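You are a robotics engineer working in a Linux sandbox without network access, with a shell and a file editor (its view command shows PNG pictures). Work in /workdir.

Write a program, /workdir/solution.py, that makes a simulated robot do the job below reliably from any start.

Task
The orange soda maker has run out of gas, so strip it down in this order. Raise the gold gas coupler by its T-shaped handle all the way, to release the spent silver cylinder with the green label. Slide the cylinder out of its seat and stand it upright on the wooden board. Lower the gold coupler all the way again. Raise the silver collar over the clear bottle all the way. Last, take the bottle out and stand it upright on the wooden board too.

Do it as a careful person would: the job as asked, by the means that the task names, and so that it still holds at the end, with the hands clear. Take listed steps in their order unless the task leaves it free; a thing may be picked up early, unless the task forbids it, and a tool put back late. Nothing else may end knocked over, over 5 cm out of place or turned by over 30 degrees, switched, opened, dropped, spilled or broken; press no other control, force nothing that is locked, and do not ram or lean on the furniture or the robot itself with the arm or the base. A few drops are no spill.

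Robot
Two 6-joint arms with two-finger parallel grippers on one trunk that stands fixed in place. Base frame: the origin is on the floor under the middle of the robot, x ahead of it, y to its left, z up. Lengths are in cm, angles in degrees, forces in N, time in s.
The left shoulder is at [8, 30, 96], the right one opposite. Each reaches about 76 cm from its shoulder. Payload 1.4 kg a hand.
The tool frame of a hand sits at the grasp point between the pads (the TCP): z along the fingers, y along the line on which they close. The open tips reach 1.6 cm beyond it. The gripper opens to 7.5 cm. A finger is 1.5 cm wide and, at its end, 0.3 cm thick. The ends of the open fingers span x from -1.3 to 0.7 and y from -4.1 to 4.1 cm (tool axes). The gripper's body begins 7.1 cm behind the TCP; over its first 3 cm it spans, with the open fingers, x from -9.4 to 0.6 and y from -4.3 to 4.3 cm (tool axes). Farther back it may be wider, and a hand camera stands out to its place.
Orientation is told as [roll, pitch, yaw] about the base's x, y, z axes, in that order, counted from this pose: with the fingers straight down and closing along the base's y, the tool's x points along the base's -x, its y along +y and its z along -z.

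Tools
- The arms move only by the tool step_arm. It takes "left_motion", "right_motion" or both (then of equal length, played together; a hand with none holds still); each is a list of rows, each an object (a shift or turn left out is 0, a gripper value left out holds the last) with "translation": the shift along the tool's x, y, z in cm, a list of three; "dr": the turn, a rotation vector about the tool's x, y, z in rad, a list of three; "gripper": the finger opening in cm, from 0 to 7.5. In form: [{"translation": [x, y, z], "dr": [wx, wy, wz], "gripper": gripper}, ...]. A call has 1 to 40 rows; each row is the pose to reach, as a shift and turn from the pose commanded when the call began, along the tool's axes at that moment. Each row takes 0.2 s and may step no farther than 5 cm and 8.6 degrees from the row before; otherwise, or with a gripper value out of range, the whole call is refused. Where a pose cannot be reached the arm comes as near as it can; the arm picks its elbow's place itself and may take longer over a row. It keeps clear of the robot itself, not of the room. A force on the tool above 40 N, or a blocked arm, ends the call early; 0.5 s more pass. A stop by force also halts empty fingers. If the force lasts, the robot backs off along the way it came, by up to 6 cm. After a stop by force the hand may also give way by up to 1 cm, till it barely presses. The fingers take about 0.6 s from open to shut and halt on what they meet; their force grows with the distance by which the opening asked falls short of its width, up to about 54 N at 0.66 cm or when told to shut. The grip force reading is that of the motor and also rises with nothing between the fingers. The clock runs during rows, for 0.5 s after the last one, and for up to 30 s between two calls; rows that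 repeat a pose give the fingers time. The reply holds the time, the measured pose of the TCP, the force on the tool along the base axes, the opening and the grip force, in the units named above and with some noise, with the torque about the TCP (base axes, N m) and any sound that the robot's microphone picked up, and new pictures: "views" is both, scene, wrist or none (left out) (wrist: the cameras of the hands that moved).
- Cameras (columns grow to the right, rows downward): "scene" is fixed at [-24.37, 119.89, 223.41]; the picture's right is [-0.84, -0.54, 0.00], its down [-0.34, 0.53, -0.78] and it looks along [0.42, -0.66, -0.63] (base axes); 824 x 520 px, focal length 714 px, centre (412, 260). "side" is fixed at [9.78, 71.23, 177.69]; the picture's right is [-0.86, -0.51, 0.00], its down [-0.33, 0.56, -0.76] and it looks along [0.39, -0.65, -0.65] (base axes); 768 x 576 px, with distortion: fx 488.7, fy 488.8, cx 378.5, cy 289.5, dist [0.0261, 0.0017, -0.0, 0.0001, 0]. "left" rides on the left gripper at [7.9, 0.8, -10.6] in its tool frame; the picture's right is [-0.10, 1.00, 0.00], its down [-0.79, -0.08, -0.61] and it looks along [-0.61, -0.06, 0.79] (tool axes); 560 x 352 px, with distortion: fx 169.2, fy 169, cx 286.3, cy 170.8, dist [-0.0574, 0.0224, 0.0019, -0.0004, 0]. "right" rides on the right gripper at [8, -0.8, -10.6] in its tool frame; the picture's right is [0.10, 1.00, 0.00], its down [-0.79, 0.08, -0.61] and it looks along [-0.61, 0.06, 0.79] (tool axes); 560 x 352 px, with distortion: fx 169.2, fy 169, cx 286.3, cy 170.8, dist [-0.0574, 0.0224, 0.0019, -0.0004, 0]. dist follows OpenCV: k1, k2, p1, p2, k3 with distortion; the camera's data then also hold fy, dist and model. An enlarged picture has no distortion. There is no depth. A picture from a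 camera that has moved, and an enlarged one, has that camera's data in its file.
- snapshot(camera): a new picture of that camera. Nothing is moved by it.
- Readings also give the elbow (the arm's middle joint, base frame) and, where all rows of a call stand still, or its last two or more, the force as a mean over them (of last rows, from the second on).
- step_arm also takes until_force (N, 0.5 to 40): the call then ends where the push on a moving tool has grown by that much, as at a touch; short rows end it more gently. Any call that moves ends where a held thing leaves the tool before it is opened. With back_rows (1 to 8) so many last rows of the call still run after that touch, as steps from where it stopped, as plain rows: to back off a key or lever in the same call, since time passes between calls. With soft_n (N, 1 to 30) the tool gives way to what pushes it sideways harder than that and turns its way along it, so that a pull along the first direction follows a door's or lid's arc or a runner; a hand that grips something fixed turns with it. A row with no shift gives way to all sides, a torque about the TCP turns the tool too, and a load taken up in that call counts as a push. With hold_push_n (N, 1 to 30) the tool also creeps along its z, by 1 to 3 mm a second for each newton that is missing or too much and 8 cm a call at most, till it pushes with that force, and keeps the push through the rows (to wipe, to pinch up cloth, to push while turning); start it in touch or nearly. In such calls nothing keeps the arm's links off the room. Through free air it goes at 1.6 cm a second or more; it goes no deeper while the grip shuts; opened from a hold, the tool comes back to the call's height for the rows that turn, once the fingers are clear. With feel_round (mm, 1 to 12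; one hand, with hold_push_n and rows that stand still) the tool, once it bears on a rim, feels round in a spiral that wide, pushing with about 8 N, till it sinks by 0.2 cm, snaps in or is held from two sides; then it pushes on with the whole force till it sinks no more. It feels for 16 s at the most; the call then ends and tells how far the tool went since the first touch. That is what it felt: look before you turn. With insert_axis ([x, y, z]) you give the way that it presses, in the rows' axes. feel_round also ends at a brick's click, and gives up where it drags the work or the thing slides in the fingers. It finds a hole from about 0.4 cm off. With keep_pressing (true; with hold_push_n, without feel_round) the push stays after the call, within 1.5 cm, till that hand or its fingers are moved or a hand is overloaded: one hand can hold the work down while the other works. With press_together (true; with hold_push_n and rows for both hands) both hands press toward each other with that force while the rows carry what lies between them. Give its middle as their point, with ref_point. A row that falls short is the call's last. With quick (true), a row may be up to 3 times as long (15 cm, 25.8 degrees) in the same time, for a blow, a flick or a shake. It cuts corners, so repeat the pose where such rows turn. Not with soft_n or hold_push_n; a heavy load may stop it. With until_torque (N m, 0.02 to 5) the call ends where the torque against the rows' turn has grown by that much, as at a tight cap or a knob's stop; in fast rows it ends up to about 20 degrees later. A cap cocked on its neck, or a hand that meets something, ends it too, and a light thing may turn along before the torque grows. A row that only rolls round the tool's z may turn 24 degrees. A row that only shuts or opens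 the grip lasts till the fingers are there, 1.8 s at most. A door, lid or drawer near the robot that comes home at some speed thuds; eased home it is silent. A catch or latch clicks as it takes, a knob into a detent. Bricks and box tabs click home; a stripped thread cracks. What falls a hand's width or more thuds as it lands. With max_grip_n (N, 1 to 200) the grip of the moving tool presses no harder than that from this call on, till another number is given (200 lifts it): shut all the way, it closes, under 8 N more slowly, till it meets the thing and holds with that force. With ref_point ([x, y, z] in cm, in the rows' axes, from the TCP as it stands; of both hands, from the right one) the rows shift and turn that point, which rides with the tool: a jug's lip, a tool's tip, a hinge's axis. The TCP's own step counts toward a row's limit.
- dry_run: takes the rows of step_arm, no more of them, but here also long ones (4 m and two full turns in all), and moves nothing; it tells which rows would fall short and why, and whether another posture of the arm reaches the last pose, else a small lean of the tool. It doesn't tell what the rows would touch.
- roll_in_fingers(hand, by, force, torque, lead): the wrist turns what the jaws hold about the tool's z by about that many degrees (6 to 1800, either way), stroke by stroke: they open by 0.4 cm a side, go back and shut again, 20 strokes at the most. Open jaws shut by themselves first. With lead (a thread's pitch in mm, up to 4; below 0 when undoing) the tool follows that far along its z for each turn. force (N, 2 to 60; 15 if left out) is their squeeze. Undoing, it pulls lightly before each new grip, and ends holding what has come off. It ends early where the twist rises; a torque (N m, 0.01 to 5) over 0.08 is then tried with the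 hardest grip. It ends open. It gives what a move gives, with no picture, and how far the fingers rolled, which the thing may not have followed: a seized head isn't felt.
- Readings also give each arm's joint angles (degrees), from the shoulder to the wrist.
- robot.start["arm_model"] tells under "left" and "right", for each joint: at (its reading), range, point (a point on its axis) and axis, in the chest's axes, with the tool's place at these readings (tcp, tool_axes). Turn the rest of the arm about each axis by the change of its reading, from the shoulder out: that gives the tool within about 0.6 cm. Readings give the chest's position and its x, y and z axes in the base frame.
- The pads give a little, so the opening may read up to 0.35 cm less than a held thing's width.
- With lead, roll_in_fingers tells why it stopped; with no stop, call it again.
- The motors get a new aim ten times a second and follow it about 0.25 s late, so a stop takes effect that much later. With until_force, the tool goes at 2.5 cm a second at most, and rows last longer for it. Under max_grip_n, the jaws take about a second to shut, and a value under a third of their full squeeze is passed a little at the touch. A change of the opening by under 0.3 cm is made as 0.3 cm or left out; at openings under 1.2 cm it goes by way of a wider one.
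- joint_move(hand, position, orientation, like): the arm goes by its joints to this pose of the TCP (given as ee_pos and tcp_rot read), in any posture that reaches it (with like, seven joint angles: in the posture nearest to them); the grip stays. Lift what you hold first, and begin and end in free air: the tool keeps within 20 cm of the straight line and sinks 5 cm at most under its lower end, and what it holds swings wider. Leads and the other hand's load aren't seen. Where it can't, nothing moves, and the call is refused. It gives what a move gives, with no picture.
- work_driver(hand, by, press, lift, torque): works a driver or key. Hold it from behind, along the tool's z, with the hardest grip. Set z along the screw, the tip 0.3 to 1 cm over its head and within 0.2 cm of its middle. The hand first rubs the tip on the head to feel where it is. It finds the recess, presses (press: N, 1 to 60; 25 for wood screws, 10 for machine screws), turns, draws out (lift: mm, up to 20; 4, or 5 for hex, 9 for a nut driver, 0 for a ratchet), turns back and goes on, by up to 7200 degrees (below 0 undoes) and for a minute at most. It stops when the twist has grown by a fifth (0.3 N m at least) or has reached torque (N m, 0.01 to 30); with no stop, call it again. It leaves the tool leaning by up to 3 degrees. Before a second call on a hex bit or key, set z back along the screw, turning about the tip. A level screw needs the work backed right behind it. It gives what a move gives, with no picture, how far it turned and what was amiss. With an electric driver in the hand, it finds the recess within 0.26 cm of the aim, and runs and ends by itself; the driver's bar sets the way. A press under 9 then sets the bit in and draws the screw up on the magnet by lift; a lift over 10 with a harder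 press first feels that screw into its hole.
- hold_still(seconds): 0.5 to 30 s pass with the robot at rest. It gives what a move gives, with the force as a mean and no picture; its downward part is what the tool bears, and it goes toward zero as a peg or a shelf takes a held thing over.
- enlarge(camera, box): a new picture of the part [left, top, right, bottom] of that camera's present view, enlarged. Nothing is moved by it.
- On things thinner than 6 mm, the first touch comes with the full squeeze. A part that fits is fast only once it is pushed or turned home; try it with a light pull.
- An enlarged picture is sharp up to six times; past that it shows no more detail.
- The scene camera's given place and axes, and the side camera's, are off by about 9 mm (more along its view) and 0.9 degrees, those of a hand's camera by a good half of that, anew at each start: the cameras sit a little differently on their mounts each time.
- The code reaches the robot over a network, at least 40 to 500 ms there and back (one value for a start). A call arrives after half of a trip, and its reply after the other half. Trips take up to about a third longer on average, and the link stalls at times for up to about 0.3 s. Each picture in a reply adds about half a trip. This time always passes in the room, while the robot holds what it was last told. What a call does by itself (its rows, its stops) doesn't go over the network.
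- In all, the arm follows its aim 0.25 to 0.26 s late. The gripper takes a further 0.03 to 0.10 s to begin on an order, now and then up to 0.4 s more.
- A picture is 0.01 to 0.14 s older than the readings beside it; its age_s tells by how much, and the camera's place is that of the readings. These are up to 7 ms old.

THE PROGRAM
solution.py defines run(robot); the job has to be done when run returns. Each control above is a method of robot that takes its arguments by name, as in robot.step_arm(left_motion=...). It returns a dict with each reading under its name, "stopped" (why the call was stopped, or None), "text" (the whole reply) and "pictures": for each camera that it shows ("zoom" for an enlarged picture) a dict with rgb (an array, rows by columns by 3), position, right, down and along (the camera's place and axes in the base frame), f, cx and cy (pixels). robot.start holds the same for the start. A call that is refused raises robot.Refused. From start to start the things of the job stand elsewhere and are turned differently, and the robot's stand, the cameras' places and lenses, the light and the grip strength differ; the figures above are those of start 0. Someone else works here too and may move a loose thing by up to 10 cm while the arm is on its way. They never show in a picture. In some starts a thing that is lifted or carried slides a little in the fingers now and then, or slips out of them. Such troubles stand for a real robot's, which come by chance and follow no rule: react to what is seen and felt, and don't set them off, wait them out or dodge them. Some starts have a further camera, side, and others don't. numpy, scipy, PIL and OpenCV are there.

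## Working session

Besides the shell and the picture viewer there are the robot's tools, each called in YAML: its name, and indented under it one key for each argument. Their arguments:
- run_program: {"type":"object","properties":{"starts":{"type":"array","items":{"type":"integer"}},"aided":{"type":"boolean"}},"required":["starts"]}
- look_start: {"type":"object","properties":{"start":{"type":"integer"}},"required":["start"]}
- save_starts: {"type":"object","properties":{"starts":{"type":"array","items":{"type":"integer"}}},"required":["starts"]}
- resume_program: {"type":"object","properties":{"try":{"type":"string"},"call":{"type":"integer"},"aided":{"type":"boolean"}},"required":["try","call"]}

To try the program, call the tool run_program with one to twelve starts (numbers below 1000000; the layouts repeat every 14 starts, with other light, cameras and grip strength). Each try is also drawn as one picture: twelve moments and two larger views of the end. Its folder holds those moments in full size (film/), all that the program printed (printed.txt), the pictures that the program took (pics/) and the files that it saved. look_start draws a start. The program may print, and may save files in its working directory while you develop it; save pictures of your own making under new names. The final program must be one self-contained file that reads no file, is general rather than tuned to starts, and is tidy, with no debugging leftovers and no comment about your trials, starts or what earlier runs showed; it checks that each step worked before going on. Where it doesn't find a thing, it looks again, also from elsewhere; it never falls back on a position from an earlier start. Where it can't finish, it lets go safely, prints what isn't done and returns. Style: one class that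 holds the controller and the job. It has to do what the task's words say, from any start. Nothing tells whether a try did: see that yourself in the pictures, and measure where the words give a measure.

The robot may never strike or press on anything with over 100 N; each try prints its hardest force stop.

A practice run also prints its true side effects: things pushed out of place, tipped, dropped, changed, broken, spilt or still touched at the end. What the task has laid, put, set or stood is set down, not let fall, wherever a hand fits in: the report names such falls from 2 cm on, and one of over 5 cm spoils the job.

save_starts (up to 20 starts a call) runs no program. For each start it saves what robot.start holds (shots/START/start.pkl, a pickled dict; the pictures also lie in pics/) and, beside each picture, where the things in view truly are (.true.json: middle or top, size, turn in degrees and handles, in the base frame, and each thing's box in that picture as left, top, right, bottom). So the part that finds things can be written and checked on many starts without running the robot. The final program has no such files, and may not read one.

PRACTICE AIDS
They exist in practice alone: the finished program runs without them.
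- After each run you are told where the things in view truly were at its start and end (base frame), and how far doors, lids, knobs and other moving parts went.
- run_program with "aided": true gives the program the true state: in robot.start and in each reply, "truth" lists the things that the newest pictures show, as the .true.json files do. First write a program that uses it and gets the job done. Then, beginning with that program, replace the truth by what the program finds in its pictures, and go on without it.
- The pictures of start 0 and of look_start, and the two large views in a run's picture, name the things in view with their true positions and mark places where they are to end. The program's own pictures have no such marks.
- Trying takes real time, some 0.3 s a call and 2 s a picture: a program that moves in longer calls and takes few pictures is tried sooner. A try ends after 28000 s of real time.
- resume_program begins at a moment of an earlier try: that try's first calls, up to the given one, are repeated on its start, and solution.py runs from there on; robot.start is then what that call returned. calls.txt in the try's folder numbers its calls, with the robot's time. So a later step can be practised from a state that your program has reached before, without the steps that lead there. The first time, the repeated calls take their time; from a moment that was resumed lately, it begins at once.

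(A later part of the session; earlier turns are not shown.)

```bash
cd /workdir && ls && wc -l src/*.py && cat src/1_head.py
```

```text
__pycache__
a.png
b.png
base.py
c.png
crop.py
errs.pkl
exp1.py
fitfing.py
fitgeo.py
geo.pkl
geo.py
good_022.py
job.py
job_009.py
kin.py
layouts.pkl
lg.sh
m0.png
m1.png
m2.png
m3.png
mk.sh
mont.py
o1
o2
o3
o4
off.py
ov.py
pics
rep.py
runs
shots
solution.py
src
st1.py
st2.py
start0
start36.py
t1.py
t10.py
t11.py
t12.py
t13.py
t14.py
t15.py
t16.py
t17.py
t18.py
t19.py
t2.py
t20.py
t21.py
t22.py
t23.py
t24.py
t25.py
t26.py
t27.pkl
t27.py
t28.py
t29.py
t3.py
t30.py
t31.py
t32.py
t33.py
t4.py
t5.py
t6.py
t7.py
t8.py
t9.py
tab.py
   471 src/1_head.py
   471 src/1_head_v5.py
   717 src/2_ctl.py
   159 src/2_ctl_old.py
   457 src/2_ctl_v2.py
   465 src/2_ctl_v3.py
   677 src/2_ctl_v4.py
   700 src/2_ctl_v5.py
    96 src/dev.py
  4213 total
"""Strip down the soda maker: gas coupler up, cylinder onto the board, coupler down,
collar up, bottle onto the board.

Things are found by fitting the outlines of solid models to the pictures. The job is
planned in the machine's frame: the origin lies on the worktop under the machine's middle,
x points away from the robot, y towards the bottle's side and z up. Lengths are in cm.
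"""
import re
from contextlib import suppress
from functools import partial

import cv2
import numpy as np
from scipy.linalg import expm
from scipy.spatial import ConvexHull
from scipy.spatial.transform import Rotation

X, Y, Z = np.eye(3)

# The things of the job, in the machine's frame.
PLATE_SIZE = np.array([14.0, 25.0, 1.6])
PLATE_TOP = PLATE_SIZE[2]
SEAT = {"cylinder": np.array([0.0, -8.5, PLATE_TOP]), "bottle": np.array([0.0, 6.2, PLATE_TOP])}
CYLINDER_HEIGHT = 27.2
BOARD_SIZE = np.array([36.0, 25.0, 2.2])
TRAVEL = {"coupler": 5.2, "collar": 4.5}
USUAL_WORKTOP = 91.0
GRIP_RANGE = {"coupler": (0.65, 1.75), "collar": (0.65, 1.75), "column": (4.8, 6.5),
              "cylinder": (5.3, 6.3), "bottle": (3.55, 4.55)}
FOOT_RADIUS = {"cylinder": 2.9, "bottle": 3.9}
GRASP_HEIGHT = {"cylinder": 14.4, "bottle": 21.2}
# Where a hand stops to look on its way in: the distance left, and how far it dips for that.
STOPS = {"coupler": ((10, 0), (5, 0)), "collar": ((10, 0), (5, 0)), "column": ((12, 20), (5, 0)),
         "cylinder": ((14, 20), (7, 0)), "bottle": ((13, 0), (6.5, 0))}
OPENING = {"coupler": (3.6, 3.0), "collar": (3.6, 3.0), "column": (7.2, 7.2),  # going in, going out
           "cylinder": (7.5, 7.5), "bottle": (6.0, 7.5)}
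SQUEEZE = {"bottle": 25}
USUAL_WEIGHT = {"cylinder": 13.6, "bottle": 2.1}  # N, as the arm's sag shows it
OUTSIDE = np.array([-8.0, -17.5, 3.0])  # where the cylinder is clear of the machine
BOTTLE_OUT = np.array([-4.4, 8.8, 3.5])  # where the bottle is clear of the collar
COLUMN_HOLD = np.array([-3.2, -1.75, 12.5])
WAYSIDE = np.array([-10.9, 7.0, 0.0])  # where the right hand leaves it for the left one
BOARD_PLACE = {"cylinder": np.array([8.0, 41.0, 2.2]), "bottle": np.array([-7.0, 25.0, 2.2])}
WORK_AREA = np.array([[x, y, 0] for x in (-26, 24) for y in (-24, 60)]
                     + [[x, y, 38] for x in (-14, 10) for y in (-20, 45)])

# Outline of one open finger as the hand's camera sees it, in the tool's frame.
FINGER_OUTLINE = np.array([[-3.65, 3.75, -3.0], [-2.35, 3.75, -1.0], [-0.61, 3.75, 1.29],
                           [0.5, 3.75, 1.23], [0.55, 3.95, 1.23], [0.6, 4.13, 0.0],
                           [0.6, 4.41, -1.5], [0.6, 5.05, -3.0]])
OPEN = 7.5
HAND_LENGTH, WRIST_REACH = 16.7, 57.0
JOINT_ERROR = np.array([0.7, 1.5, 0.0, 1.8, 1.8, 1.3, 3.5])  # degrees by which a reading may be off
JOINT_STIFFNESS = 100 * np.array([80, 80, np.inf, 80, 40, 10, 10])  # N cm per radian
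MOST_FORCE = 36.0
FAIR_FIT, GOOD_FIT, CLOSE_FIT = 0.25, 0.4, 0.55
LIKELY, SURE = 0.53, 0.66


class Setback(Exception):
    """A step did not go as planned and has to be begun anew."""


# ---------------------------------------------------------------- geometry

def frame(position=(0, 0, 0), rotation=None):
    pose = np.eye(4)
    pose[:3, 3] = position
    if rotation is not None:
        pose[:3, :3] = rotation
    return pose


def apply(pose, points):
    return np.asarray(points, float) @ pose[:3, :3].T + pose[:3, 3]


def turn(axis, degrees):
    return Rotation.from_rotvec(np.radians(degrees) * np.asarray(axis, float)).as_matrix()


def rotvec(rotation):
    return Rotation.from_matrix(rotation).as_rotvec()


def difference(start, end):
    """The shift and the turn that lead from one pose to another."""
    return np.r_[end[:3, 3] - start[:3, 3], rotvec(end[:3, :3] @ start[:3, :3].T)]


def nudged(pose, change):
    return frame(pose[:3, 3] + change[:3], Rotation.from_rotvec(change[3:]).as_matrix() @ pose[:3, :3])


def row(step):
    return {"translation": step[:3, 3].tolist(), "dr": rotvec(step[:3, :3]).tolist()}


def hand_axes(yaw, dip=0.0, roll=0.0):
    """Tool axes with the fingers along yaw, dipped by dip; at roll 0 the camera hangs below."""
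    return turn(Z, yaw) @ turn(Y, dip) @ turn(X, roll) @ turn(Y, 90)


def heading(yaw, descent=0.0):
    return turn(Z, yaw) @ X - descent * Z


def grid(half, spacing):
    """Level offsets that fill a square."""
    ticks = np.arange(-half, half + spacing / 2, spacing)
    return np.array([[x, y, 0.0] for x in ticks for y in ticks])


def beyond(pose, size, points):
    """How far points lie outside the footprint of a slab; negative inside it."""
    return (np.abs(apply(np.linalg.inv(pose), points)[..., :2]) - size[:2] / 2).max(axis=-1)


def shifts(spread, axes=(X, Y, Z)):
    """Twists of the shifts that a fit may make, each as long as its likely size."""
    return [np.r_[spread * axis, 0, 0, 0] for axis in axes]


def turns(degrees, pivot, axes=(X, Y, Z)):
    """Twists of the turns about a pivot that a fit may make."""
    return [np.radians(degrees) * np.r_[np.cross(pivot, axis), axis] for axis in axes]


def motion_of(twist):
    matrix = np.zeros((4, 4))
    matrix[:3, :3] = np.cross(np.eye(3), twist[3:])
    matrix[:3, 3] = twist[:3]
    return expm(matrix)


# ---------------------------------------------------------------- solid models

def solid(points, colour=None):
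    """A convex solid; one with a colour guides the coarse search of a fit."""
    planes = np.unique(ConvexHull(points).equations.round(4), axis=0)
    return {"points": np.asarray(points, float), "planes": planes, "colour": colour}


def box(low, high, radius, colour=None):
    low, high = np.array(low, float), np.array(high, float)
    octant = np.sin(np.pi / 8 * np.array([[i, j, 4 - i - j] for i in range(5) for j in range(5 - i)]))
    octant /= np.linalg.norm(octant, axis=1, keepdims=True)
    corner = (high - low) / 2 - radius + radius * octant
    signs = [(a, b, c) for a in (-1, 1) for b in (-1, 1) for c in (-1, 1)]
    return solid(np.vstack([(low + high) / 2 + corner * sign for sign in signs]), colour)


def lathe(profile, colour=None):
    """A round solid about z, from pairs of radius and height."""
    angle = np.linspace(0, 2 * np.pi, 32, endpoint=False)
    ring = np.c_[np.cos(angle), np.sin(angle), 0 * angle]
    return solid(np.vstack([radius * ring + height * Z for radius, height in profile]), colour)


def placed(solids, pose):
    inverse = np.linalg.inv(pose)
    return [dict(s, points=apply(pose, s["points"]), planes=s["planes"] @ inverse) for s in solids]


PLATE = box(PLATE_SIZE * [-0.5, -0.5, 0], PLATE_SIZE * [0.5, 0.5, 1], 0.5)
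BODY = [box([-4.5, -4.5, 1.6], [4.5, 0.75, 31.6], 1.1, "orange"),
        box([-5.17, -4.5, 31.55], [5.17, 11.15, 37.0], 1.7, "orange"),
        box([-1.56, -10.1, 36.1], [1.56, -4.6, 37.0], 0.2),
        *placed([lathe([(3.38, 0.0), (3.38, 3.3)])], frame(SEAT["cylinder"]))]
SLIDERS = {"coupler": [box([-7.96, -9.57, 29.25], [-1.4, -7.43, 30.35], 0.4, "black"),
                       *placed([lathe([(1.38, 26.25), (1.38, 28.8)])], frame(SEAT["cylinder"]))],
           "collar": [box([-1.8, 8.8, 24.77], [1.8, 13.5, 25.86], 0.4, "black"),
                      *placed([lathe([(2.5, 22.7), (2.7, 23.0), (2.7, 24.75), (2.5, 25.05)])],
                              frame(SEAT["bottle"]))]}
LOOSE = {"cylinder": [lathe([(2.92, 8.0), (2.92, 15.5)], "green"),
                      lathe([(2.9, 0.0), (2.9, 22.0), (1.24, 25.05)]),
                      lathe([(0.85, 25.05), (0.85, CYLINDER_HEIGHT)])],
         "bottle": [lathe([(3.9, 0.0), (3.9, 14.05), (2.04, 20.5)]),
                    lathe([(2.04, 20.5), (2.04, 22.5)])]}
BOARD = [box(BOARD_SIZE * [-0.5, -0.5, 0], BOARD_SIZE * [0.5, 0.5, 1], 0.6, "wood")]


def gripper_hulls(opening):
    """Corner points of the two fingers and of the gripper's body, in the tool's frame."""
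    finger = np.array([[0.7, 0, 1.4], [-0.7, 0, 1.4], [0.7, 0.3, 1.4], [0.7, 2.7, -5.5],
                       [0.7, 0, -6], [-6, 0, -6], [-6, 1.5, -6]]) + opening / 2 * Y
    body = [[x, y, z] for x in (-9.4, -0.5) for y in (-5, 5) for z in (-6, -12)]
    return [finger, finger * [1, -1, 1], np.array(body, float)]


# ---------------------------------------------------------------- pictures

def ramp(value, low, high):
    return np.clip((value - low) / (high - low), 0, 1)


def make_view(picture):
    """A picture with its camera's pose and with a map for each colour that is looked for."""
    rgb = cv2.GaussianBlur(picture["rgb"].astype(np.float32), (0, 0), 0.7)
    red, green, blue = np.moveaxis(rgb, 2, 0)
    log = np.log(rgb + 15)
    light = log.mean(axis=2)
    usual = np.median(light)
    redness = (red - green) / (red + 10)
    yellowness = np.log((green + 8) / (blue + 8)) - 0.6 * np.log((red + 8) / (green + 8))
    axes = np.column_stack([picture["right"], picture["down"], picture["along"]])
    return {"pose": frame(picture["position"], Rotation.from_matrix(axes).as_matrix()),
            "focal": np.array([picture["f"], picture.get("fy", picture["f"])]),
            "centre": np.array([picture["cx"], picture["cy"]]) - 0.5,
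            "dist": picture.get("dist", np.zeros(5)),
            "log": log,
            "clear": np.ones(light.shape, np.float32),
            "orange": ramp(redness, 0.33, 0.55),
            "green": ramp((np.minimum(green, 1.4 * blue) - red) / (green + 10), 0.05, 0.35),
            "wood": (ramp(yellowness, 0.04, 0.16) * ramp(light - usual, -0.4, 0.0)
                     * ramp(redness, 0.45, 0.35)),
            "black": ramp(light - usual, 0.3, -0.9) * ramp(redness, 0.5, 0.3)}


def in_camera(view, points):
    return (points - view["pose"][:3, 3]) @ view["pose"][:3, :3]


def project(view, points):
    local = in_camera(view, points)
    x, y = np.clip(local[:, :2] / np.maximum(local[:, 2:], 0.1), -3, 3).T
    k1, k2, p1, p2, k3 = view["dist"]
    r2 = x * x + y * y
    gain = 1 + r2 * (k1 + r2 * (k2 + r2 * k3))
    bent = np.c_[x * gain + 2 * p1 * x * y + p2 * (r2 + 2 * x * x),
                 y * gain + 2 * p2 * x * y + p1 * (r2 + 2 * y * y)]
    return bent * view["focal"] + view["centre"]


def read(image, pixels, outside=0.0):
    """An image's values at an array of pixels of two or three dimensions."""
    values = cv2.remap(image, np.array(pixels, np.float32, ndmin=3), None, cv2.INTER_LINEAR,
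                       borderMode=cv2.BORDER_CONSTANT, borderValue=outside)
    return values[0] if pixels.ndim == 2 else values


def hidden(points, eye, blocker, margin):
    """Which points lie in or behind a solid, grown by a margin, as seen from the eye."""
    normals, offsets = blocker["planes"][:, :3], blocker["planes"][:, 3]
    slope = (points - eye) @ normals.T
    crossing = (margin - offsets - normals @ eye) / np.where(np.abs(slope) < 1e-9, 1e-9, slope)
    enter = np.where(slope < 0, crossing, -np.inf).max(axis=1)
    leave = np.where(slope > 0, crossing, np.inf).min(axis=1)
    return (enter < leave) & (enter < 1) & (leave > 0)


def outline(view, solids, blockers=(), spacing=0.5):
    """The visible points of the solids' outlines, their directions and their colours."""
    eye = view["pose"][:3, 3]
    points, tangents, colours = [np.zeros((0, 3))], [np.zeros((0, 3))], []
    for part in solids:
        local = in_camera(view, part["points"])
        ahead = local[:, 2] > 1
        if ahead.sum() < 8:
            continue
        corners = part["points"][ahead][ConvexHull(local[ahead, :2] / local[ahead, 2:]).vertices]
        sides = np.roll(corners, -1, axis=0) - corners
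        lengths = np.linalg.norm(sides, axis=1)
        ends = np.cumsum(lengths)
        along = np.arange(spacing / 2, ends[-1], spacing)
        side = np.searchsorted(ends, along)
        tangent = sides[side] / lengths[side, None]
        point = corners[side] + tangent * (along - ends[side] + lengths[side])[:, None]
        seen = read(view["clear"], project(view, point)) > 0.99
        for other in [*solids, *blockers]:
            if other is not part and seen.any():
                margin = -0.1 if part["colour"] == "green" else 0.1
                seen[seen] = ~hidden(point[seen], eye, other, margin)
        points.append(point[seen])
        tangents.append(tangent[seen])
        colours += [part["colour"]] * int(seen.sum())
    return np.vstack(points), np.vstack(tangents), np.array(colours, object)


def linearise(view, points, tangents, twists):
    """Pixels, outward normals, pixels per cm and the pixels' change under each twist."""
    pixels = project(view, points)
    along = project(view, points + 0.01 * tangents) - pixels
    normals = along[:, ::-1] * [1, -1] / np.maximum(np.linalg.norm(along, axis=1, keepdims=True), 1e-9)
    scale = view["focal"][0] / in_camera(view, points)[:, 2]
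    change = [(project(view, points + 1e-3 * (t[:3] + np.cross(t[3:], points))) - pixels) / 1e-3
              for t in twists]
    return pixels, normals, scale, np.array(change)


def search_colours(view, outline_, twists, amounts, spread, band):
    """The step in the twists that best puts each colour inside its outline and not outside."""
    points, tangents, colours = outline_
    pixels, normals, scale, change = linearise(view, points, tangents, twists)
    reach = np.maximum(band * scale, 1.5)
    maps = {}
    for colour in set(colours) - {None}:
        blurred = cv2.GaussianBlur(view[colour], (0, 0), 0.6 * float(np.median(reach)))
        maps[colour] = np.where(view["clear"] > 0, blurred, np.nan).astype(np.float32)
    random = np.random.default_rng(0)
    mean, cover = np.zeros(len(twists)), spread ** 2 * np.eye(len(twists))
    for _ in range(8):
        steps = random.multivariate_normal(mean, cover, 400)
        score = -0.002 * len(points) * ((amounts + steps) ** 2).sum(axis=1) / np.sqrt(len(twists))
        for colour, image in maps.items():
            own = colours == colour
            moved = pixels[own] + np.tensordot(steps, change[:, own], 1)
            out = normals[own] * reach[own, None]
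            score += np.nansum(read(image, moved - out, np.nan) - read(image, moved + out, np.nan), axis=1)
        best = steps[np.argsort(score)[-40:]]
        mean, cover = best.mean(axis=0), 0.15 * cover + np.atleast_2d(np.cov(best.T))
    return mean


def nearest_edges(view, pixels, normals, window, darker_inside=False):
    """For each pixel: how far along its normal the strongest edge lies, and whether there is one."""
    ticks = np.linspace(-1, 1, 25)
    line = pixels[:, None] + (window[:, None] * ticks)[..., None] * normals[:, None]
    step = read(view["log"], line + normals[:, None]) - read(view["log"], line - normals[:, None])
    strength = step.mean(axis=2) * np.sqrt(3) if darker_inside else np.linalg.norm(step, axis=2)
    peak = np.argmax(strength * (1 - 0.3 * ticks ** 2), axis=1)
    inner = np.clip(peak, 1, len(ticks) - 2)
    before, top, after = (strength[np.arange(len(peak)), inner + k] for k in (-1, 0, 1))
    fine = np.clip(0.5 * (before - after) / np.minimum(before - 2 * top + after, -1e-6), -0.5, 0.5)
    return window * (ticks[inner] + fine * (ticks[1] - ticks[0])), (peak == inner) & (top > 0.1)


def fit(view, trace, twists, bands=(1.2, 0.5), windows=(0.6, 0.45, 0.3, 0.3, 0.25), darker_inside=False):
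    """Move a model by the given twists until its outline lies on the picture's edges.

    trace(view) gives the model's outline. Returns the model's motion and the share of the
    outline that then has an edge right on it.
    """
    twists = np.array(twists)
    amounts, share = np.zeros(len(twists)), 0.0
    for stage, size in enumerate([*bands, *windows]):
        moved = dict(view, pose=motion_of(-amounts @ twists) @ view["pose"])
        points, tangents, colours = trace(moved)
        if len(points) < 12:
            return np.eye(4), 0.0
        if stage < len(bands):
            amounts += search_colours(moved, (points, tangents, colours), twists, amounts,
                                      1.3 if stage == 0 else 0.5, size)
            continue
        pixels, normals, scale, change = linearise(moved, points, tangents, twists)
        window = np.maximum(size * scale, 2.0 + 2 * size)
        offset, found = nearest_edges(moved, pixels, normals, window, darker_inside)
        slopes = (change * normals).sum(axis=2).T
        step = np.zeros(len(twists))
        for _ in range(4):
            misfit = (offset - slopes @ step) / (0.4 * window)
            weight = found / (1 + misfit ** 2) ** 2 / (0.8 ** 2 + (0.1 * scale) ** 2)
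            step = np.linalg.solve(slopes.T @ (slopes * weight[:, None]) + np.eye(len(twists)),
                                   slopes.T @ (weight * offset) - amounts)
        amounts += step
        share = np.mean(found & (np.abs(offset - slopes @ step) < np.maximum(0.12 * scale, 0.8)))
    return motion_of(amounts @ twists), share


def fit_solids(view, solids, twists, blockers=(), **stages):
    return fit(view, lambda moved: outline(moved, solids, blockers), twists, **stages)


def best_fit(view, solids, twists, blockers=()):
    """The best of the fits that begin with a wide, a narrow and no search for the colours."""
    return max((fit_solids(view, solids, twists, blockers, bands=bands) for bands in ((), (0.5,), (1.2, 0.5))),
               key=lambda result: result[1])


def edge_maps(view):
    """For each of twelve directions, a map of where the picture changes just along it."""
    if "edges" not in view:
        across, down = (cv2.Sobel(view["log"], cv2.CV_32F, *order) / 4 for order in ((1, 0), (0, 1)))
        steps = [np.linalg.norm(float(np.cos(angle)) * across + float(np.sin(angle)) * down, axis=2)
                 for angle in np.radians(np.arange(0, 180, 15))]
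        view["edges"] = np.array([cv2.dilate(ramp(steps[k] - 3 * steps[k - 6], 0.02, 0.08), np.ones((3, 3)))
                                  for k in range(12)])
    return view["edges"]


def evidence(view, solids, blockers, offsets):
    """How well the picture shows the solids' outline at some offsets from their place, and how much of it."""
    points, tangents, colours = outline(view, solids, blockers)
    if len(points) < 12:
        return np.zeros(len(offsets)), 0.0
    normals = linearise(view, points, tangents, [])[1]
    direction = np.round(np.degrees(np.arctan2(normals[:, 1], normals[:, 0])) / 15).astype(int) % 12
    pixels = project(view, (offsets[:, None] + points).reshape(-1, 3)).reshape(len(offsets), -1, 2)
    columns, rows = np.moveaxis(np.clip(pixels + 0.5, 0, np.array(view["clear"].shape[::-1]) - 1).astype(int), 2, 0)
    score = edge_maps(view)[direction, rows, columns]
    inside, outside = (pixels + side * 2.5 * normals for side in (-1, 1))
    score -= (colours == "green") * 0.6 * (1 - read(view["green"], inside))
    score -= (colours == "black") * 0.6 * (read(view["log"], inside) > read(view["log"], outside)).mean(axis=2)
    whole = sum(np.ptp(part["points"], axis=0).sum() for part in solids)
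    return (score * read(view["clear"], pixels)).mean(axis=1), min(1.0, 0.5 * len(points) / whole)


def finger_outline(_view):
    """Points along the outlines of both open fingers, in the tool's frame."""
    sides = np.diff(FINGER_OUTLINE, axis=0)
    points = np.vstack([FINGER_OUTLINE[:-1] + share * sides for share in np.arange(0.1, 1, 0.2)])
    tangents = np.tile(sides / np.linalg.norm(sides, axis=1, keepdims=True), (5, 1))
    return (np.vstack([points, points * [1, -1, 1]]), np.vstack([tangents, tangents * [-1, 1, -1]]),
            np.array(["black"] * 2 * len(points), object))


def mask_gripper(view, mount, opening):
    """Mark the part of a hand camera's picture that its own gripper covers."""
    own = dict(view, pose=mount)
    for corners in gripper_hulls(opening):
        hull = cv2.convexHull(project(own, corners).round().astype(np.int32))
        cv2.fillConvexPoly(view["clear"], hull, 0.0)
    view["clear"] = cv2.erode(view["clear"], np.ones((7, 7)), borderValue=0.0)


def search_machine(view):
    """The machine's likeliest pose in the base frame, and how well it fits the picture."""
    spots = np.array([[x, y, USUAL_WORKTOP] for x in np.arange(30, 95, 2.0) for y in np.arange(-55, 55, 2.0)])
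    inside = np.array([[x, -2, z] for x in (-3, 3) for z in range(6, 32, 4)]
                      + [[x, y, 35] for x in (-3, 0, 3) for y in range(-3, 11, 3)])
    score = sum(read(view["orange"], project(view, spots + point)) for point in inside)
    results = []
    for _ in range(3):
        spot = spots[np.argmax(score)]
        score[np.linalg.norm(spots - spot, axis=1) < 10] = 0
        twists = shifts(3, (X, Y)) + shifts(1.5, [Z]) + turns(10, spot, [Z]) + turns(0.6, spot)
        motion, share = fit_solids(view, placed(BODY[:2], frame(spot)), twists,
                                   placed(LOOSE["bottle"], frame(spot + SEAT["bottle"]))
                                   + placed(LOOSE["cylinder"], frame(spot + SEAT["cylinder"])),
                                   bands=(2.0, 1.0, 0.5))
        pose = motion @ frame(spot)
        results.append((share * np.mean(read(view["orange"], project(view, apply(pose, inside)))), pose))
    quality, pose = max(results, key=lambda result: result[0])
    return pose, quality


def search_board(view, blockers):
    """The board's likeliest pose in the machine's frame, and how well it fits the picture."""
    spots = (grid(60, 1.0) + [0, 25, BOARD_SIZE[2]]).reshape(121, 121, 3)
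    wood = read(view["wood"], project(view, spots.reshape(-1, 3))).reshape(121, 121)
    cover, pose = -np.inf, None
    for yaw in range(0, 180, 6):
        outside = beyond(frame(rotation=turn(Z, yaw)), BOARD_SIZE, grid(26, 1.0)).reshape(53, 53)
        kernel = (outside < 0) - 1.3 * ((outside > 0) & (outside < 4))
        score = cv2.filter2D(wood, -1, kernel, borderType=cv2.BORDER_CONSTANT) / np.prod(BOARD_SIZE[:2])
        if score.max() > cover:
            cover, pose = score.max(), frame(spots.reshape(-1, 3)[score.argmax()] * [1, 1, 0], turn(Z, yaw))
    motion, share = fit_solids(view, placed(BOARD, pose), shifts(2, (X, Y)) + turns(5, pose[:3, 3], [Z]),
                               blockers)
    return motion @ pose, min(1.5 * cover, share)


def search_standing(views, name, near, ground, blockers):
    """The likeliest foot of an upright thing around a place, and how well the views show it there."""
    feet = ground(near + grid(14.85, 0.3)).reshape(100, 100, 3)
    shown, in_view = np.zeros((100, 100)), np.full((100, 100), 0.2)
    for view in views:
        score, part = np.zeros((2, 100, 100))
        for tile in [np.s_[i:i + 20, j:j + 20] for i in range(0, 100, 20) for j in range(0, 100, 20)]:
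            middle = feet[tile][10, 10]
            scores, part[tile] = evidence(view, placed(LOOSE[name], frame(middle)), blockers,
                                          feet[tile].reshape(-1, 3) - middle)
            score[tile] = scores.reshape(20, 20)
        shown += part * (score + cv2.dilate(score, np.ones((3, 3)))) / 2
        in_view += part
    quality = shown / in_view
    for blocker in blockers:
        distance = ((feet + 12 * Z) @ blocker["planes"][:, :3].T + blocker["planes"][:, 3]).max(axis=2)
        quality[distance < FOOT_RADIUS[name] - 0.5] = 0
    best = np.argmax(quality - 0.005 * np.linalg.norm(feet - near, axis=2))
    return feet.reshape(-1, 3)[best], quality.ravel()[best]
```

```bash
cd /workdir && sed -n 1,420p src/2_ctl.py
```

```text
# ---------------------------------------------------------------- the controller and the job

class SodaMakerJob:
    SIDE = {"left": 1, "right": -1}
    # For each slider: the hand that works it, its grasp on the lowered handle, and its way there.
    HANDLE = {"coupler": ("right", frame([-4.4, -8.5, 29.8], hand_axes(55, 0, -90)), heading(55)),
              "collar": ("left", frame([0.0, 12.9, 25.3], hand_axes(-68, 0, 90)), heading(-35))}
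    NO_ERROR = np.zeros(10)  # of the seven joints' readings, and of the machine's place
    MOST_ROUNDS = 16

    def __init__(self, robot):
        self.robot = robot
        self.reading = dict(robot.start)
        self.aim = {hand: self.read_pose(hand) for hand in self.SIDE}
        self.error = dict.fromkeys(self.SIDE, self.NO_ERROR)
        self.bearings = dict(self.error)
        self.mount = {hand: self.calibrate(hand) for hand in self.SIDE}
        self.parked = set()
        self.adrift = set()
        self.way_out = {}
        self.sight = {}
        self.machine = None
        self.board = None
        self.raised = dict.fromkeys(TRAVEL, 0.0)
        self.effort = dict.fromkeys(TRAVEL, 6.0)
        self.standing = dict(SEAT)
        self.unseen = set()
        self.held = {}
        self.weight = dict(USUAL_WEIGHT)

    # ------------------------------------------------------------ where the hands are

    def read_pose(self, hand):
        angles = Rotation.from_euler("xyz", self.reading[hand + "_tcp_rot"], degrees=True)
        return frame(self.reading[hand + "_ee_pos"], angles.as_matrix() @ np.diag([-1, 1, -1]))

    def joint_twists(self, hand, angles):
        """Each joint's twist per degree, and the arm's whole motion from its model's posture."""
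        model, motion, twists = self.robot.start["arm_model"][hand], np.eye(4), []
        for point, axis, zero, angle in zip(model["point"], model["axis"], model["at"], angles):
            point = apply(motion, np.add(point, self.reading["chest position"]))
            twists.append(turns(1, point, [motion[:3, :3] @ axis])[0])
            motion = motion_of((angle - zero) * twists[-1]) @ motion
        return np.array(twists), motion

    def posture(self, hand, pose):
        """The joint angles for a pose in the base frame, and how each joint moves the tool there."""
        angles = np.array(self.reading[hand + "_joint angles"])
        twists, motion = self.joint_twists(hand, angles)
        tool = np.linalg.inv(motion) @ self.read_pose(hand)
        for _ in range(12):
            now = motion @ tool
            jacobian = np.c_[twists[:, :3] + np.cross(twists[:, 3:], now[:3, 3]), twists[:, 3:]]
            change = np.linalg.lstsq(jacobian.T, difference(now, pose), rcond=1e-4)[0]
            if np.abs(change).max() < 0.1:
                break
            angles = angles + change * min(1, 15 / np.abs(change).max())
            twists, motion = self.joint_twists(hand, angles)
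        return angles, jacobian

    def bend(self, hand, angles, change):
        """The tool's motion when the joints turn on from some angles."""
        return self.joint_twists(hand, angles + change)[1] @ np.linalg.inv(self.joint_twists(hand, angles)[1])

    def pose(self, hand):
        """The hand's pose in the machine's frame, freed of the errors that its camera has seen."""
        error = self.error[hand]
        true = self.bend(hand, self.reading[hand + "_joint angles"], error[:7]) @ self.read_pose(hand)
        return np.linalg.inv(self.machine) @ frame(error[7:]) @ true

    def told_pose(self, hand, pose):
        """What the hand's readings will be at a pose in the machine's frame."""
        error = self.error[hand]
        true = frame(-error[7:]) @ self.machine @ pose
        return self.bend(hand, self.posture(hand, true)[0], -error[:7]) @ true

    def correct(self, hand, true_pose):
        """Lay the gap between the hand's believed and true pose to its likeliest causes."""
        sizes = np.r_[JOINT_ERROR, 1.2, 1.2, 1.2]
        effects = sizes[:, None] * np.vstack([self.posture(hand, self.read_pose(hand))[1], shifts(1)])
        for _ in range(3):
            gap = difference(self.machine @ self.pose(hand), self.machine @ true_pose)
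            spread = effects.T @ effects + np.diag([0.1, 0.1, 0.1, 0.005, 0.005, 0.005]) ** 2
            self.error[hand] = self.error[hand] + sizes * (effects @ np.linalg.solve(spread, gap))

    def from_shoulder(self, hand, places):
        """The level offsets of places from the arm's first joint."""
        point = np.add(self.robot.start["arm_model"][hand]["point"][0], self.reading["chest position"])
        return (places - apply(np.linalg.inv(self.machine), point))[..., :2]

    def facing(self, hand, place):
        """The yaw at which the hand points from its shoulder to a place."""
        x, y = self.from_shoulder(hand, place)
        return np.degrees(np.arctan2(y, x))

    def strained(self, hand, pose, force):
        """The aim that keeps the soft arm at a pose in the base frame while it presses with a force."""
        angles, jacobian = self.posture(hand, pose)
        torques = np.degrees(jacobian[:, :3]) @ force
        return self.bend(hand, angles, np.degrees(torques / JOINT_STIFFNESS)) @ pose

    def sag(self, hand):
        """How far the hand sinks for each newton that it bears."""
        pose = self.read_pose(hand)
        return (self.strained(hand, pose, Z) - pose)[2, 3]

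    def load(self, hand):
        """The weight that the hand bears, by how far it hangs below its aim."""
        return (self.aim[hand] - self.read_pose(hand))[2, 3] / self.sag(hand)

    # ------------------------------------------------------------ moving

    def step(self, rows, **options):
        reply = self.robot.step_arm(**{hand + "_motion": rows[hand] for hand in rows}, **options)
        self.reading.update(reply)
        return reply

    def steer(self, routes, pace=3.0, spin=7.0):
        """Lead the aim of one hand, or of both in step, through poses in the base frame."""
        paths = {hand: [self.aim[hand]] for hand in routes}
        for goals in zip(*routes.values()):
            legs = [difference(paths[hand][-1], goal) for hand, goal in zip(routes, goals)]
            count = 1 + int(max(max(np.linalg.norm(leg[:3]) / pace, np.linalg.norm(leg[3:]) / np.radians(spin))
                                for leg in legs))
            for path, leg in zip(paths.values(), legs):
                path += [nudged(path[-1], leg * k / count) for k in range(1, count + 1)]
        for first in range(1, len(next(iter(paths.values()))), 40):
            rows = {hand: [row(np.linalg.inv(self.aim[hand]) @ pose) for pose in path[first:first + 40]]
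                    for hand, path in paths.items()}
            reply = self.step(rows)
            short = re.search(r"as far as the arm can: row (\d+)", reply["text"])
            for hand, path in paths.items():
                done = int(short[1]) if short else len(rows[hand])
                self.aim[hand] = self.read_pose(hand) if reply["stopped"] else path[first - 1 + done]
            if short or reply["stopped"]:
                self.adrift.update(paths)
                raise Setback(reply["stopped"] or "a pose was out of reach")

    def travel(self, hand, *poses, **speeds):
        """Move through poses in the machine's frame, making up for the hand's present lag."""
        self.unpark(hand)
        lag = difference(self.read_pose(hand), self.aim[hand])
        self.steer({hand: [nudged(self.told_pose(hand, pose), lag) for pose in poses]}, **speeds)

    def reach(self, hand, goal, within=(0.2, 0.3), slack=np.inf, **speeds):
        """Travel, then take up what friction and load leave of the way, on the level and in height."""
        for _ in range(4):
            self.travel(hand, goal, **speeds)
            miss = difference(self.pose(hand), goal)
            level = np.linalg.norm(miss[:2])
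            if level > slack:
                raise Setback(f"something holds the {hand} hand back")
            if level < within[0] and abs(miss[2]) < within[1] and np.linalg.norm(miss[3:]) < np.radians(1.5):
                break
            slack, speeds = min(slack, max(1.2, level)), {"pace": 1.0}

    def hop(self, hand, *stages):
        """Move through stages of (pose, upward force, rows) in a single call.

        Under a heavy load the soft arm hangs too far below its aim to rest in the air,
        so such a move has to lead from one support to the next without a break.
        """
        pose, force, aims = self.pose(hand), self.load(hand), []
        for goal, final_force, count in stages:
            for share in np.arange(1, count + 1) / count:
                between = self.told_pose(hand, nudged(pose, share * difference(pose, goal)))
                aims.append(self.strained(hand, between, (force + share * (final_force - force)) * Z))
            pose, force = goal, final_force
        self.steer({hand: aims}, pace=4.9, spin=8.4)

    def relax(self, *hands):
        self.steer({hand: [self.read_pose(hand)] for hand in hands}, pace=1.5)

    def set_fingers(self, hand, opening, force=200):
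        if abs(self.reading[hand + "_grip_width"] - opening) > 0.1:
            self.step({hand: [{"gripper": opening}]}, max_grip_n=force)

    def grips(self, hand, name, leeway=0.0):
        """Whether the fingers stand as far apart as they do on a thing."""
        least, most = GRIP_RANGE[name]
        return least - leeway < self.reading[hand + "_grip_width"] < most + leeway

    def let_go(self, hand):
        """Open the fingers and draw back the way they came in."""
        opening, back = self.way_out[hand]
        self.set_fingers(hand, opening)
        self.held.pop(hand, None)
        self.travel(hand, self.pose(hand) @ frame(back), pace=1.5)
        del self.way_out[hand]

    def ready_pose(self, hand):
        """A pose clear of the worktop, from which the hand's camera overlooks the job."""
        return frame([30, 35 * self.SIDE[hand], 114], hand_axes(-20 * self.SIDE[hand], 38))

    def park_pose(self, hand):
        """A pose to the side, where the arm hides nothing from the fixed cameras."""
        return frame([13, 64 * self.SIDE[hand], 102], hand_axes(78 * self.SIDE[hand], 60))

    def anchor(self, hand):
        """Command the parked hand's pose outright, since a stop leaves its aim only roughly known."""
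        pose = self.aim[hand]
        angles = Rotation.from_matrix(pose[:3, :3] @ np.diag([-1, 1, -1])).as_euler("xyz", degrees=True)
        self.reading.update(self.robot.joint_move(hand=hand, position=pose[:3, 3].tolist(), orientation=angles.tolist(),
                                                  like=list(self.reading[hand + "_joint angles"])))
        self.adrift.remove(hand)

    def park(self, *hands):
        routes = {hand: [self.ready_pose(hand), self.park_pose(hand)] for hand in hands if hand not in self.parked}
        if routes:
            self.steer(routes)
        for hand in routes:
            self.parked.add(hand)
            self.error[hand] = self.bearings[hand]
            if hand in self.adrift:
                self.anchor(hand)

    def unpark(self, hand):
        if hand in self.parked:
            self.parked.remove(hand)
            self.steer({hand: [self.ready_pose(hand)]}, pace=4.0, spin=8.0)

    # ------------------------------------------------------------ what is known of the scene

    def seated(self, name):
        return name in self.standing and np.linalg.norm(self.standing[name] - SEAT[name]) < 1.5

    def position(self, name):
        """How far a slider, a loose thing or the column is from where its model has it."""
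        return self.standing.get(name, self.raised.get(name, 0.0) * Z)

    def scene(self, without=None):
        """The solids that may hide something; the clear bottle hides nothing."""
        solids = list(BODY)
        for name, model in {**SLIDERS, "cylinder": LOOSE["cylinder"]}.items():
            if name != without and name in {**self.raised, **self.standing}:
                solids += placed(model, frame(self.position(name)))
        return solids

    def fit_machine(self, view, twists):
        """Fit the machine, with those of its parts whose place is sure, to a view."""
        solids, blockers = [PLATE, *BODY], []
        for name, height in self.raised.items():
            if height in (0, TRAVEL[name]):
                solids += placed(SLIDERS[name], frame(height * Z))
        if self.seated("cylinder"):
            solids += placed(LOOSE["cylinder"], frame(SEAT["cylinder"]))
        elif "cylinder" in self.standing:
            blockers = placed(LOOSE["cylinder"], frame(self.standing["cylinder"]))
        return best_fit(view, solids, twists, blockers)

    def ground(self, points):
        """Points brought to the level of what lies below them: board, machine's plate or worktop."""
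        points = np.array(points, float)
        points[..., 2] = np.maximum(PLATE_TOP * (beyond(np.eye(4), PLATE_SIZE, points) < 0),
                                    BOARD_SIZE[2] * (beyond(self.board, BOARD_SIZE, points) < 0))
        return points

    def on_board(self, name, foot):
        return beyond(self.board, BOARD_SIZE, foot) < -FOOT_RADIUS[name]

    def board_places(self):
        """Places well within the board that the left hand reaches."""
        xs, ys = (np.linspace(6.5 - half, half - 6.5, 25) for half in BOARD_SIZE[:2] / 2)
        places = apply(self.board, [[x, y, BOARD_SIZE[2]] for x in xs for y in ys])
        radius = np.linalg.norm(self.from_shoulder("left", places), axis=1)
        return places[radius < max(63, radius.min() + 1)]

    def place_for(self, name):
        """The place on the board for a thing: near the one wished for, and clear of the other thing."""
        places = self.board_places()
        cost = np.linalg.norm(places - BOARD_PLACE[name], axis=1)
        for other, foot in self.standing.items():
            if other != name:
                cost += 5 * np.maximum(15 - np.linalg.norm(places - foot, axis=1), 0)
        return places[cost.argmin()]

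    # ------------------------------------------------------------ seeing with the hands

    def calibrate(self, hand):
        """Where the hand's camera truly sits on the tool, from the sight of the open fingers."""
        view = make_view(self.robot.start["pictures"][hand])
        view["pose"] = np.linalg.inv(self.read_pose(hand)) @ view["pose"]
        twists = shifts(0.5) + turns(0.25, view["pose"][:3, 3])
        motion, _ = fit(view, finger_outline, twists, bands=(0.3, 0.15),
                        windows=(0.25, 0.2, 0.1, 0.1), darker_inside=True)
        return np.linalg.inv(motion) @ view["pose"]

    def hand_view(self, hand, pose=None):
        view = make_view(self.step({hand: [{}]}, views="wrist")["pictures"][hand])
        view["pose"] = (self.pose(hand) if pose is None else pose) @ self.mount[hand]
        mask_gripper(view, self.mount[hand], self.reading[hand + "_grip_width"])
        return view

    def locate(self, hand, doubt):
        """Correct the hand's pose by its camera's view of the machine."""
        view, pose = self.hand_view(hand), self.pose(hand)
        motion, share = self.fit_machine(view, shifts(0.8 * doubt) + turns(1.8 * doubt, pose[:3, 3]))
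        if share < GOOD_FIT:
            raise Setback(f"the {hand} hand's camera does not see the machine where it was")
        self.correct(hand, np.linalg.inv(motion) @ pose)
        return dict(view, pose=np.linalg.inv(motion) @ view["pose"])

    def overview(self, hand):
        """Take the hand's bearings from a place where its camera sees the whole machine."""
        side = self.SIDE[hand]
        self.travel(hand, frame([-21, 17 * side - 2, 20], hand_axes(-28 * side, 25)))
        self.set_fingers(hand, OPEN)
        self.bearings[hand] = self.NO_ERROR
        view = self.locate(hand, 2.0)
        self.bearings[hand] = self.error[hand]
        return view

    def find_slider(self, view, name):
        """How far a view shows a slider to be raised."""
        others = self.scene(name)
        guess = max(np.linspace(0, TRAVEL[name], 25), key=lambda height: evidence(
            view, placed(SLIDERS[name], frame(height * Z)), others, grid(0.15, 0.15))[0].mean())
        motion, _ = fit_solids(view, placed(SLIDERS[name], frame(guess * Z)),
                               shifts(0.3, [Z]) + shifts(0.15, (X, Y)), others, bands=())
        return guess + motion[2, 3]

    def find_cylinder(self, hand, doubt):
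        """See from close by where the cylinder stands, and by it how high and how level the hand is."""
        view, pose, foot = self.hand_view(hand), self.pose(hand), self.standing["cylinder"]
        others, offsets = self.scene("cylinder"), grid(3 * doubt, 0.25)
        scores, _ = evidence(view, placed(LOOSE["cylinder"], frame(foot)), others, offsets)
        foot = foot + offsets[np.argmax(scores - 0.02 * np.linalg.norm(offsets, axis=1))]
        twists = shifts(0.8, (X, Y)) + shifts(0.6 * doubt, [Z]) + turns(2 * doubt, pose[:3, 3], (X, Y))
        motion, share = best_fit(view, placed(LOOSE["cylinder"], frame(foot)), twists, others)
        if share < GOOD_FIT:
            raise Setback("the cylinder does not stand where it was")
        true = np.linalg.inv(motion) @ pose
        shift = (pose - true)[:3, 3] * [1, 1, 0]
        self.correct(hand, frame(shift) @ true)
        self.standing["cylinder"] = foot + shift

    def look_at(self, hand, name, doubt):
        """See just how the hand lies to what it is about to grasp."""
        if name == "cylinder" and not self.seated(name):
            self.find_cylinder(hand, doubt)
            return
        view = self.locate(hand, doubt)
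        if name == "bottle":
            foot, across = self.standing[name], self.pose(hand)[:3, 1] * [1, 1, 0]
            motion, share = fit_solids(view, placed(LOOSE[name], frame(foot)), shifts(0.5, [across]),
                                       self.scene(), bands=())
            if share < FAIR_FIT:
                raise Setback("the bottle does not stand where it was")
            self.standing[name] = apply(motion, foot)
        elif name in self.raised and self.raised[name] not in (0, TRAVEL[name]):
            self.raised[name] = self.find_slider(view, name)

    def find_held(self, hand):
        """See how the held thing sits in the fingers."""
        name, seat = self.held[hand]
        view, pose = self.hand_view(hand), self.pose(hand)
        down, closing, ahead = pose[:3, :3].T
        twists = (shifts(0.8, [down]) + shifts(0.3, [ahead]) + shifts(0.15, [closing])
                  + turns(4, pose[:3, 3], [closing]) + turns(1.5, pose[:3, 3], [ahead]))
        motion, share = best_fit(view, placed(LOOSE[name], pose @ seat), twists)
        if share > GOOD_FIT:
            change = difference(pose, motion @ pose)
            change[3:] *= max(0, 1 - np.radians(4) / np.linalg.norm(change[3:]))
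            self.held[hand] = (name, np.linalg.inv(pose) @ nudged(pose, change) @ seat)

    # ------------------------------------------------------------ surveying the worktop

    def move_frame(self, machine):
        """Take a new pose for the machine; what stands apart from it stays where it is."""
        machine = frame(machine[:3, 3], turn(Z, np.degrees(rotvec(machine[:3, :3])[2])))
        for name, foot in self.standing.items():
            if not self.seated(name):
                self.standing[name] = apply(np.linalg.inv(machine) @ self.machine, foot)
        self.machine = machine

    def find_machine(self):
        """Search the whole worktop for the machine: with the fixed cameras, else with the hands'."""
        found = {camera: search_machine(make_view(self.robot.snapshot(camera=camera)["pictures"][camera]))
                 for camera in ("scene", "side") if camera in self.robot.start["pictures"]}
        ranked = sorted(found, key=lambda camera: -found[camera][1])
        self.sight = {camera: np.linalg.inv(found[camera][0]) for camera in ranked if found[camera][1] > FAIR_FIT}
        if not self.sight:
            for hand in self.SIDE:
                self.unpark(hand)
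                found[hand] = search_machine(self.hand_view(hand, self.read_pose(hand)))
            self.park(*self.SIDE)
        pose, quality = max(found.values(), key=lambda result: result[1])
        if quality < FAIR_FIT:
            raise Setback("the soda maker is not to be seen")
        self.move_frame(pose)

    def fixed_view(self, camera):
        """A fixed camera's enlarged view of the machine and the board."""
        whole = make_view(self.robot.start["pictures"][camera])
        corners = project(dict(whole, pose=self.sight[camera] @ whole["pose"]), WORK_AREA)
        bounds = np.clip([corners.min(axis=0), corners.max(axis=0)], 0, whole["clear"].shape[::-1])
        view = make_view(self.robot.enlarge(camera=camera, box=bounds.astype(int).ravel().tolist())["pictures"]["zoom"])
        return dict(view, pose=self.sight[camera] @ view["pose"])

    def follow_machine(self):
        """The views of the fixed cameras that still see the machine, each set right by it."""
        views = []
        for camera in self.sight:
            view = self.fixed_view(camera)
            motion, share = self.fit_machine(view, shifts(1.0, (X, Y)) + turns(3, np.zeros(3), [Z]))
            if share > GOOD_FIT:
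                self.sight[camera] = np.linalg.inv(motion) @ self.sight[camera]
                if not views:
                    self.move_frame(np.linalg.inv(self.sight[camera]))
                views.append(dict(view, pose=np.linalg.inv(motion) @ view["pose"]))
        return views

    def lookouts(self):
        """Sets of views of the worktop: the fixed cameras' first, then the hands' from elsewhere."""
        views = self.follow_machine()
        if not views:
            self.find_machine()
            views = self.follow_machine()
```

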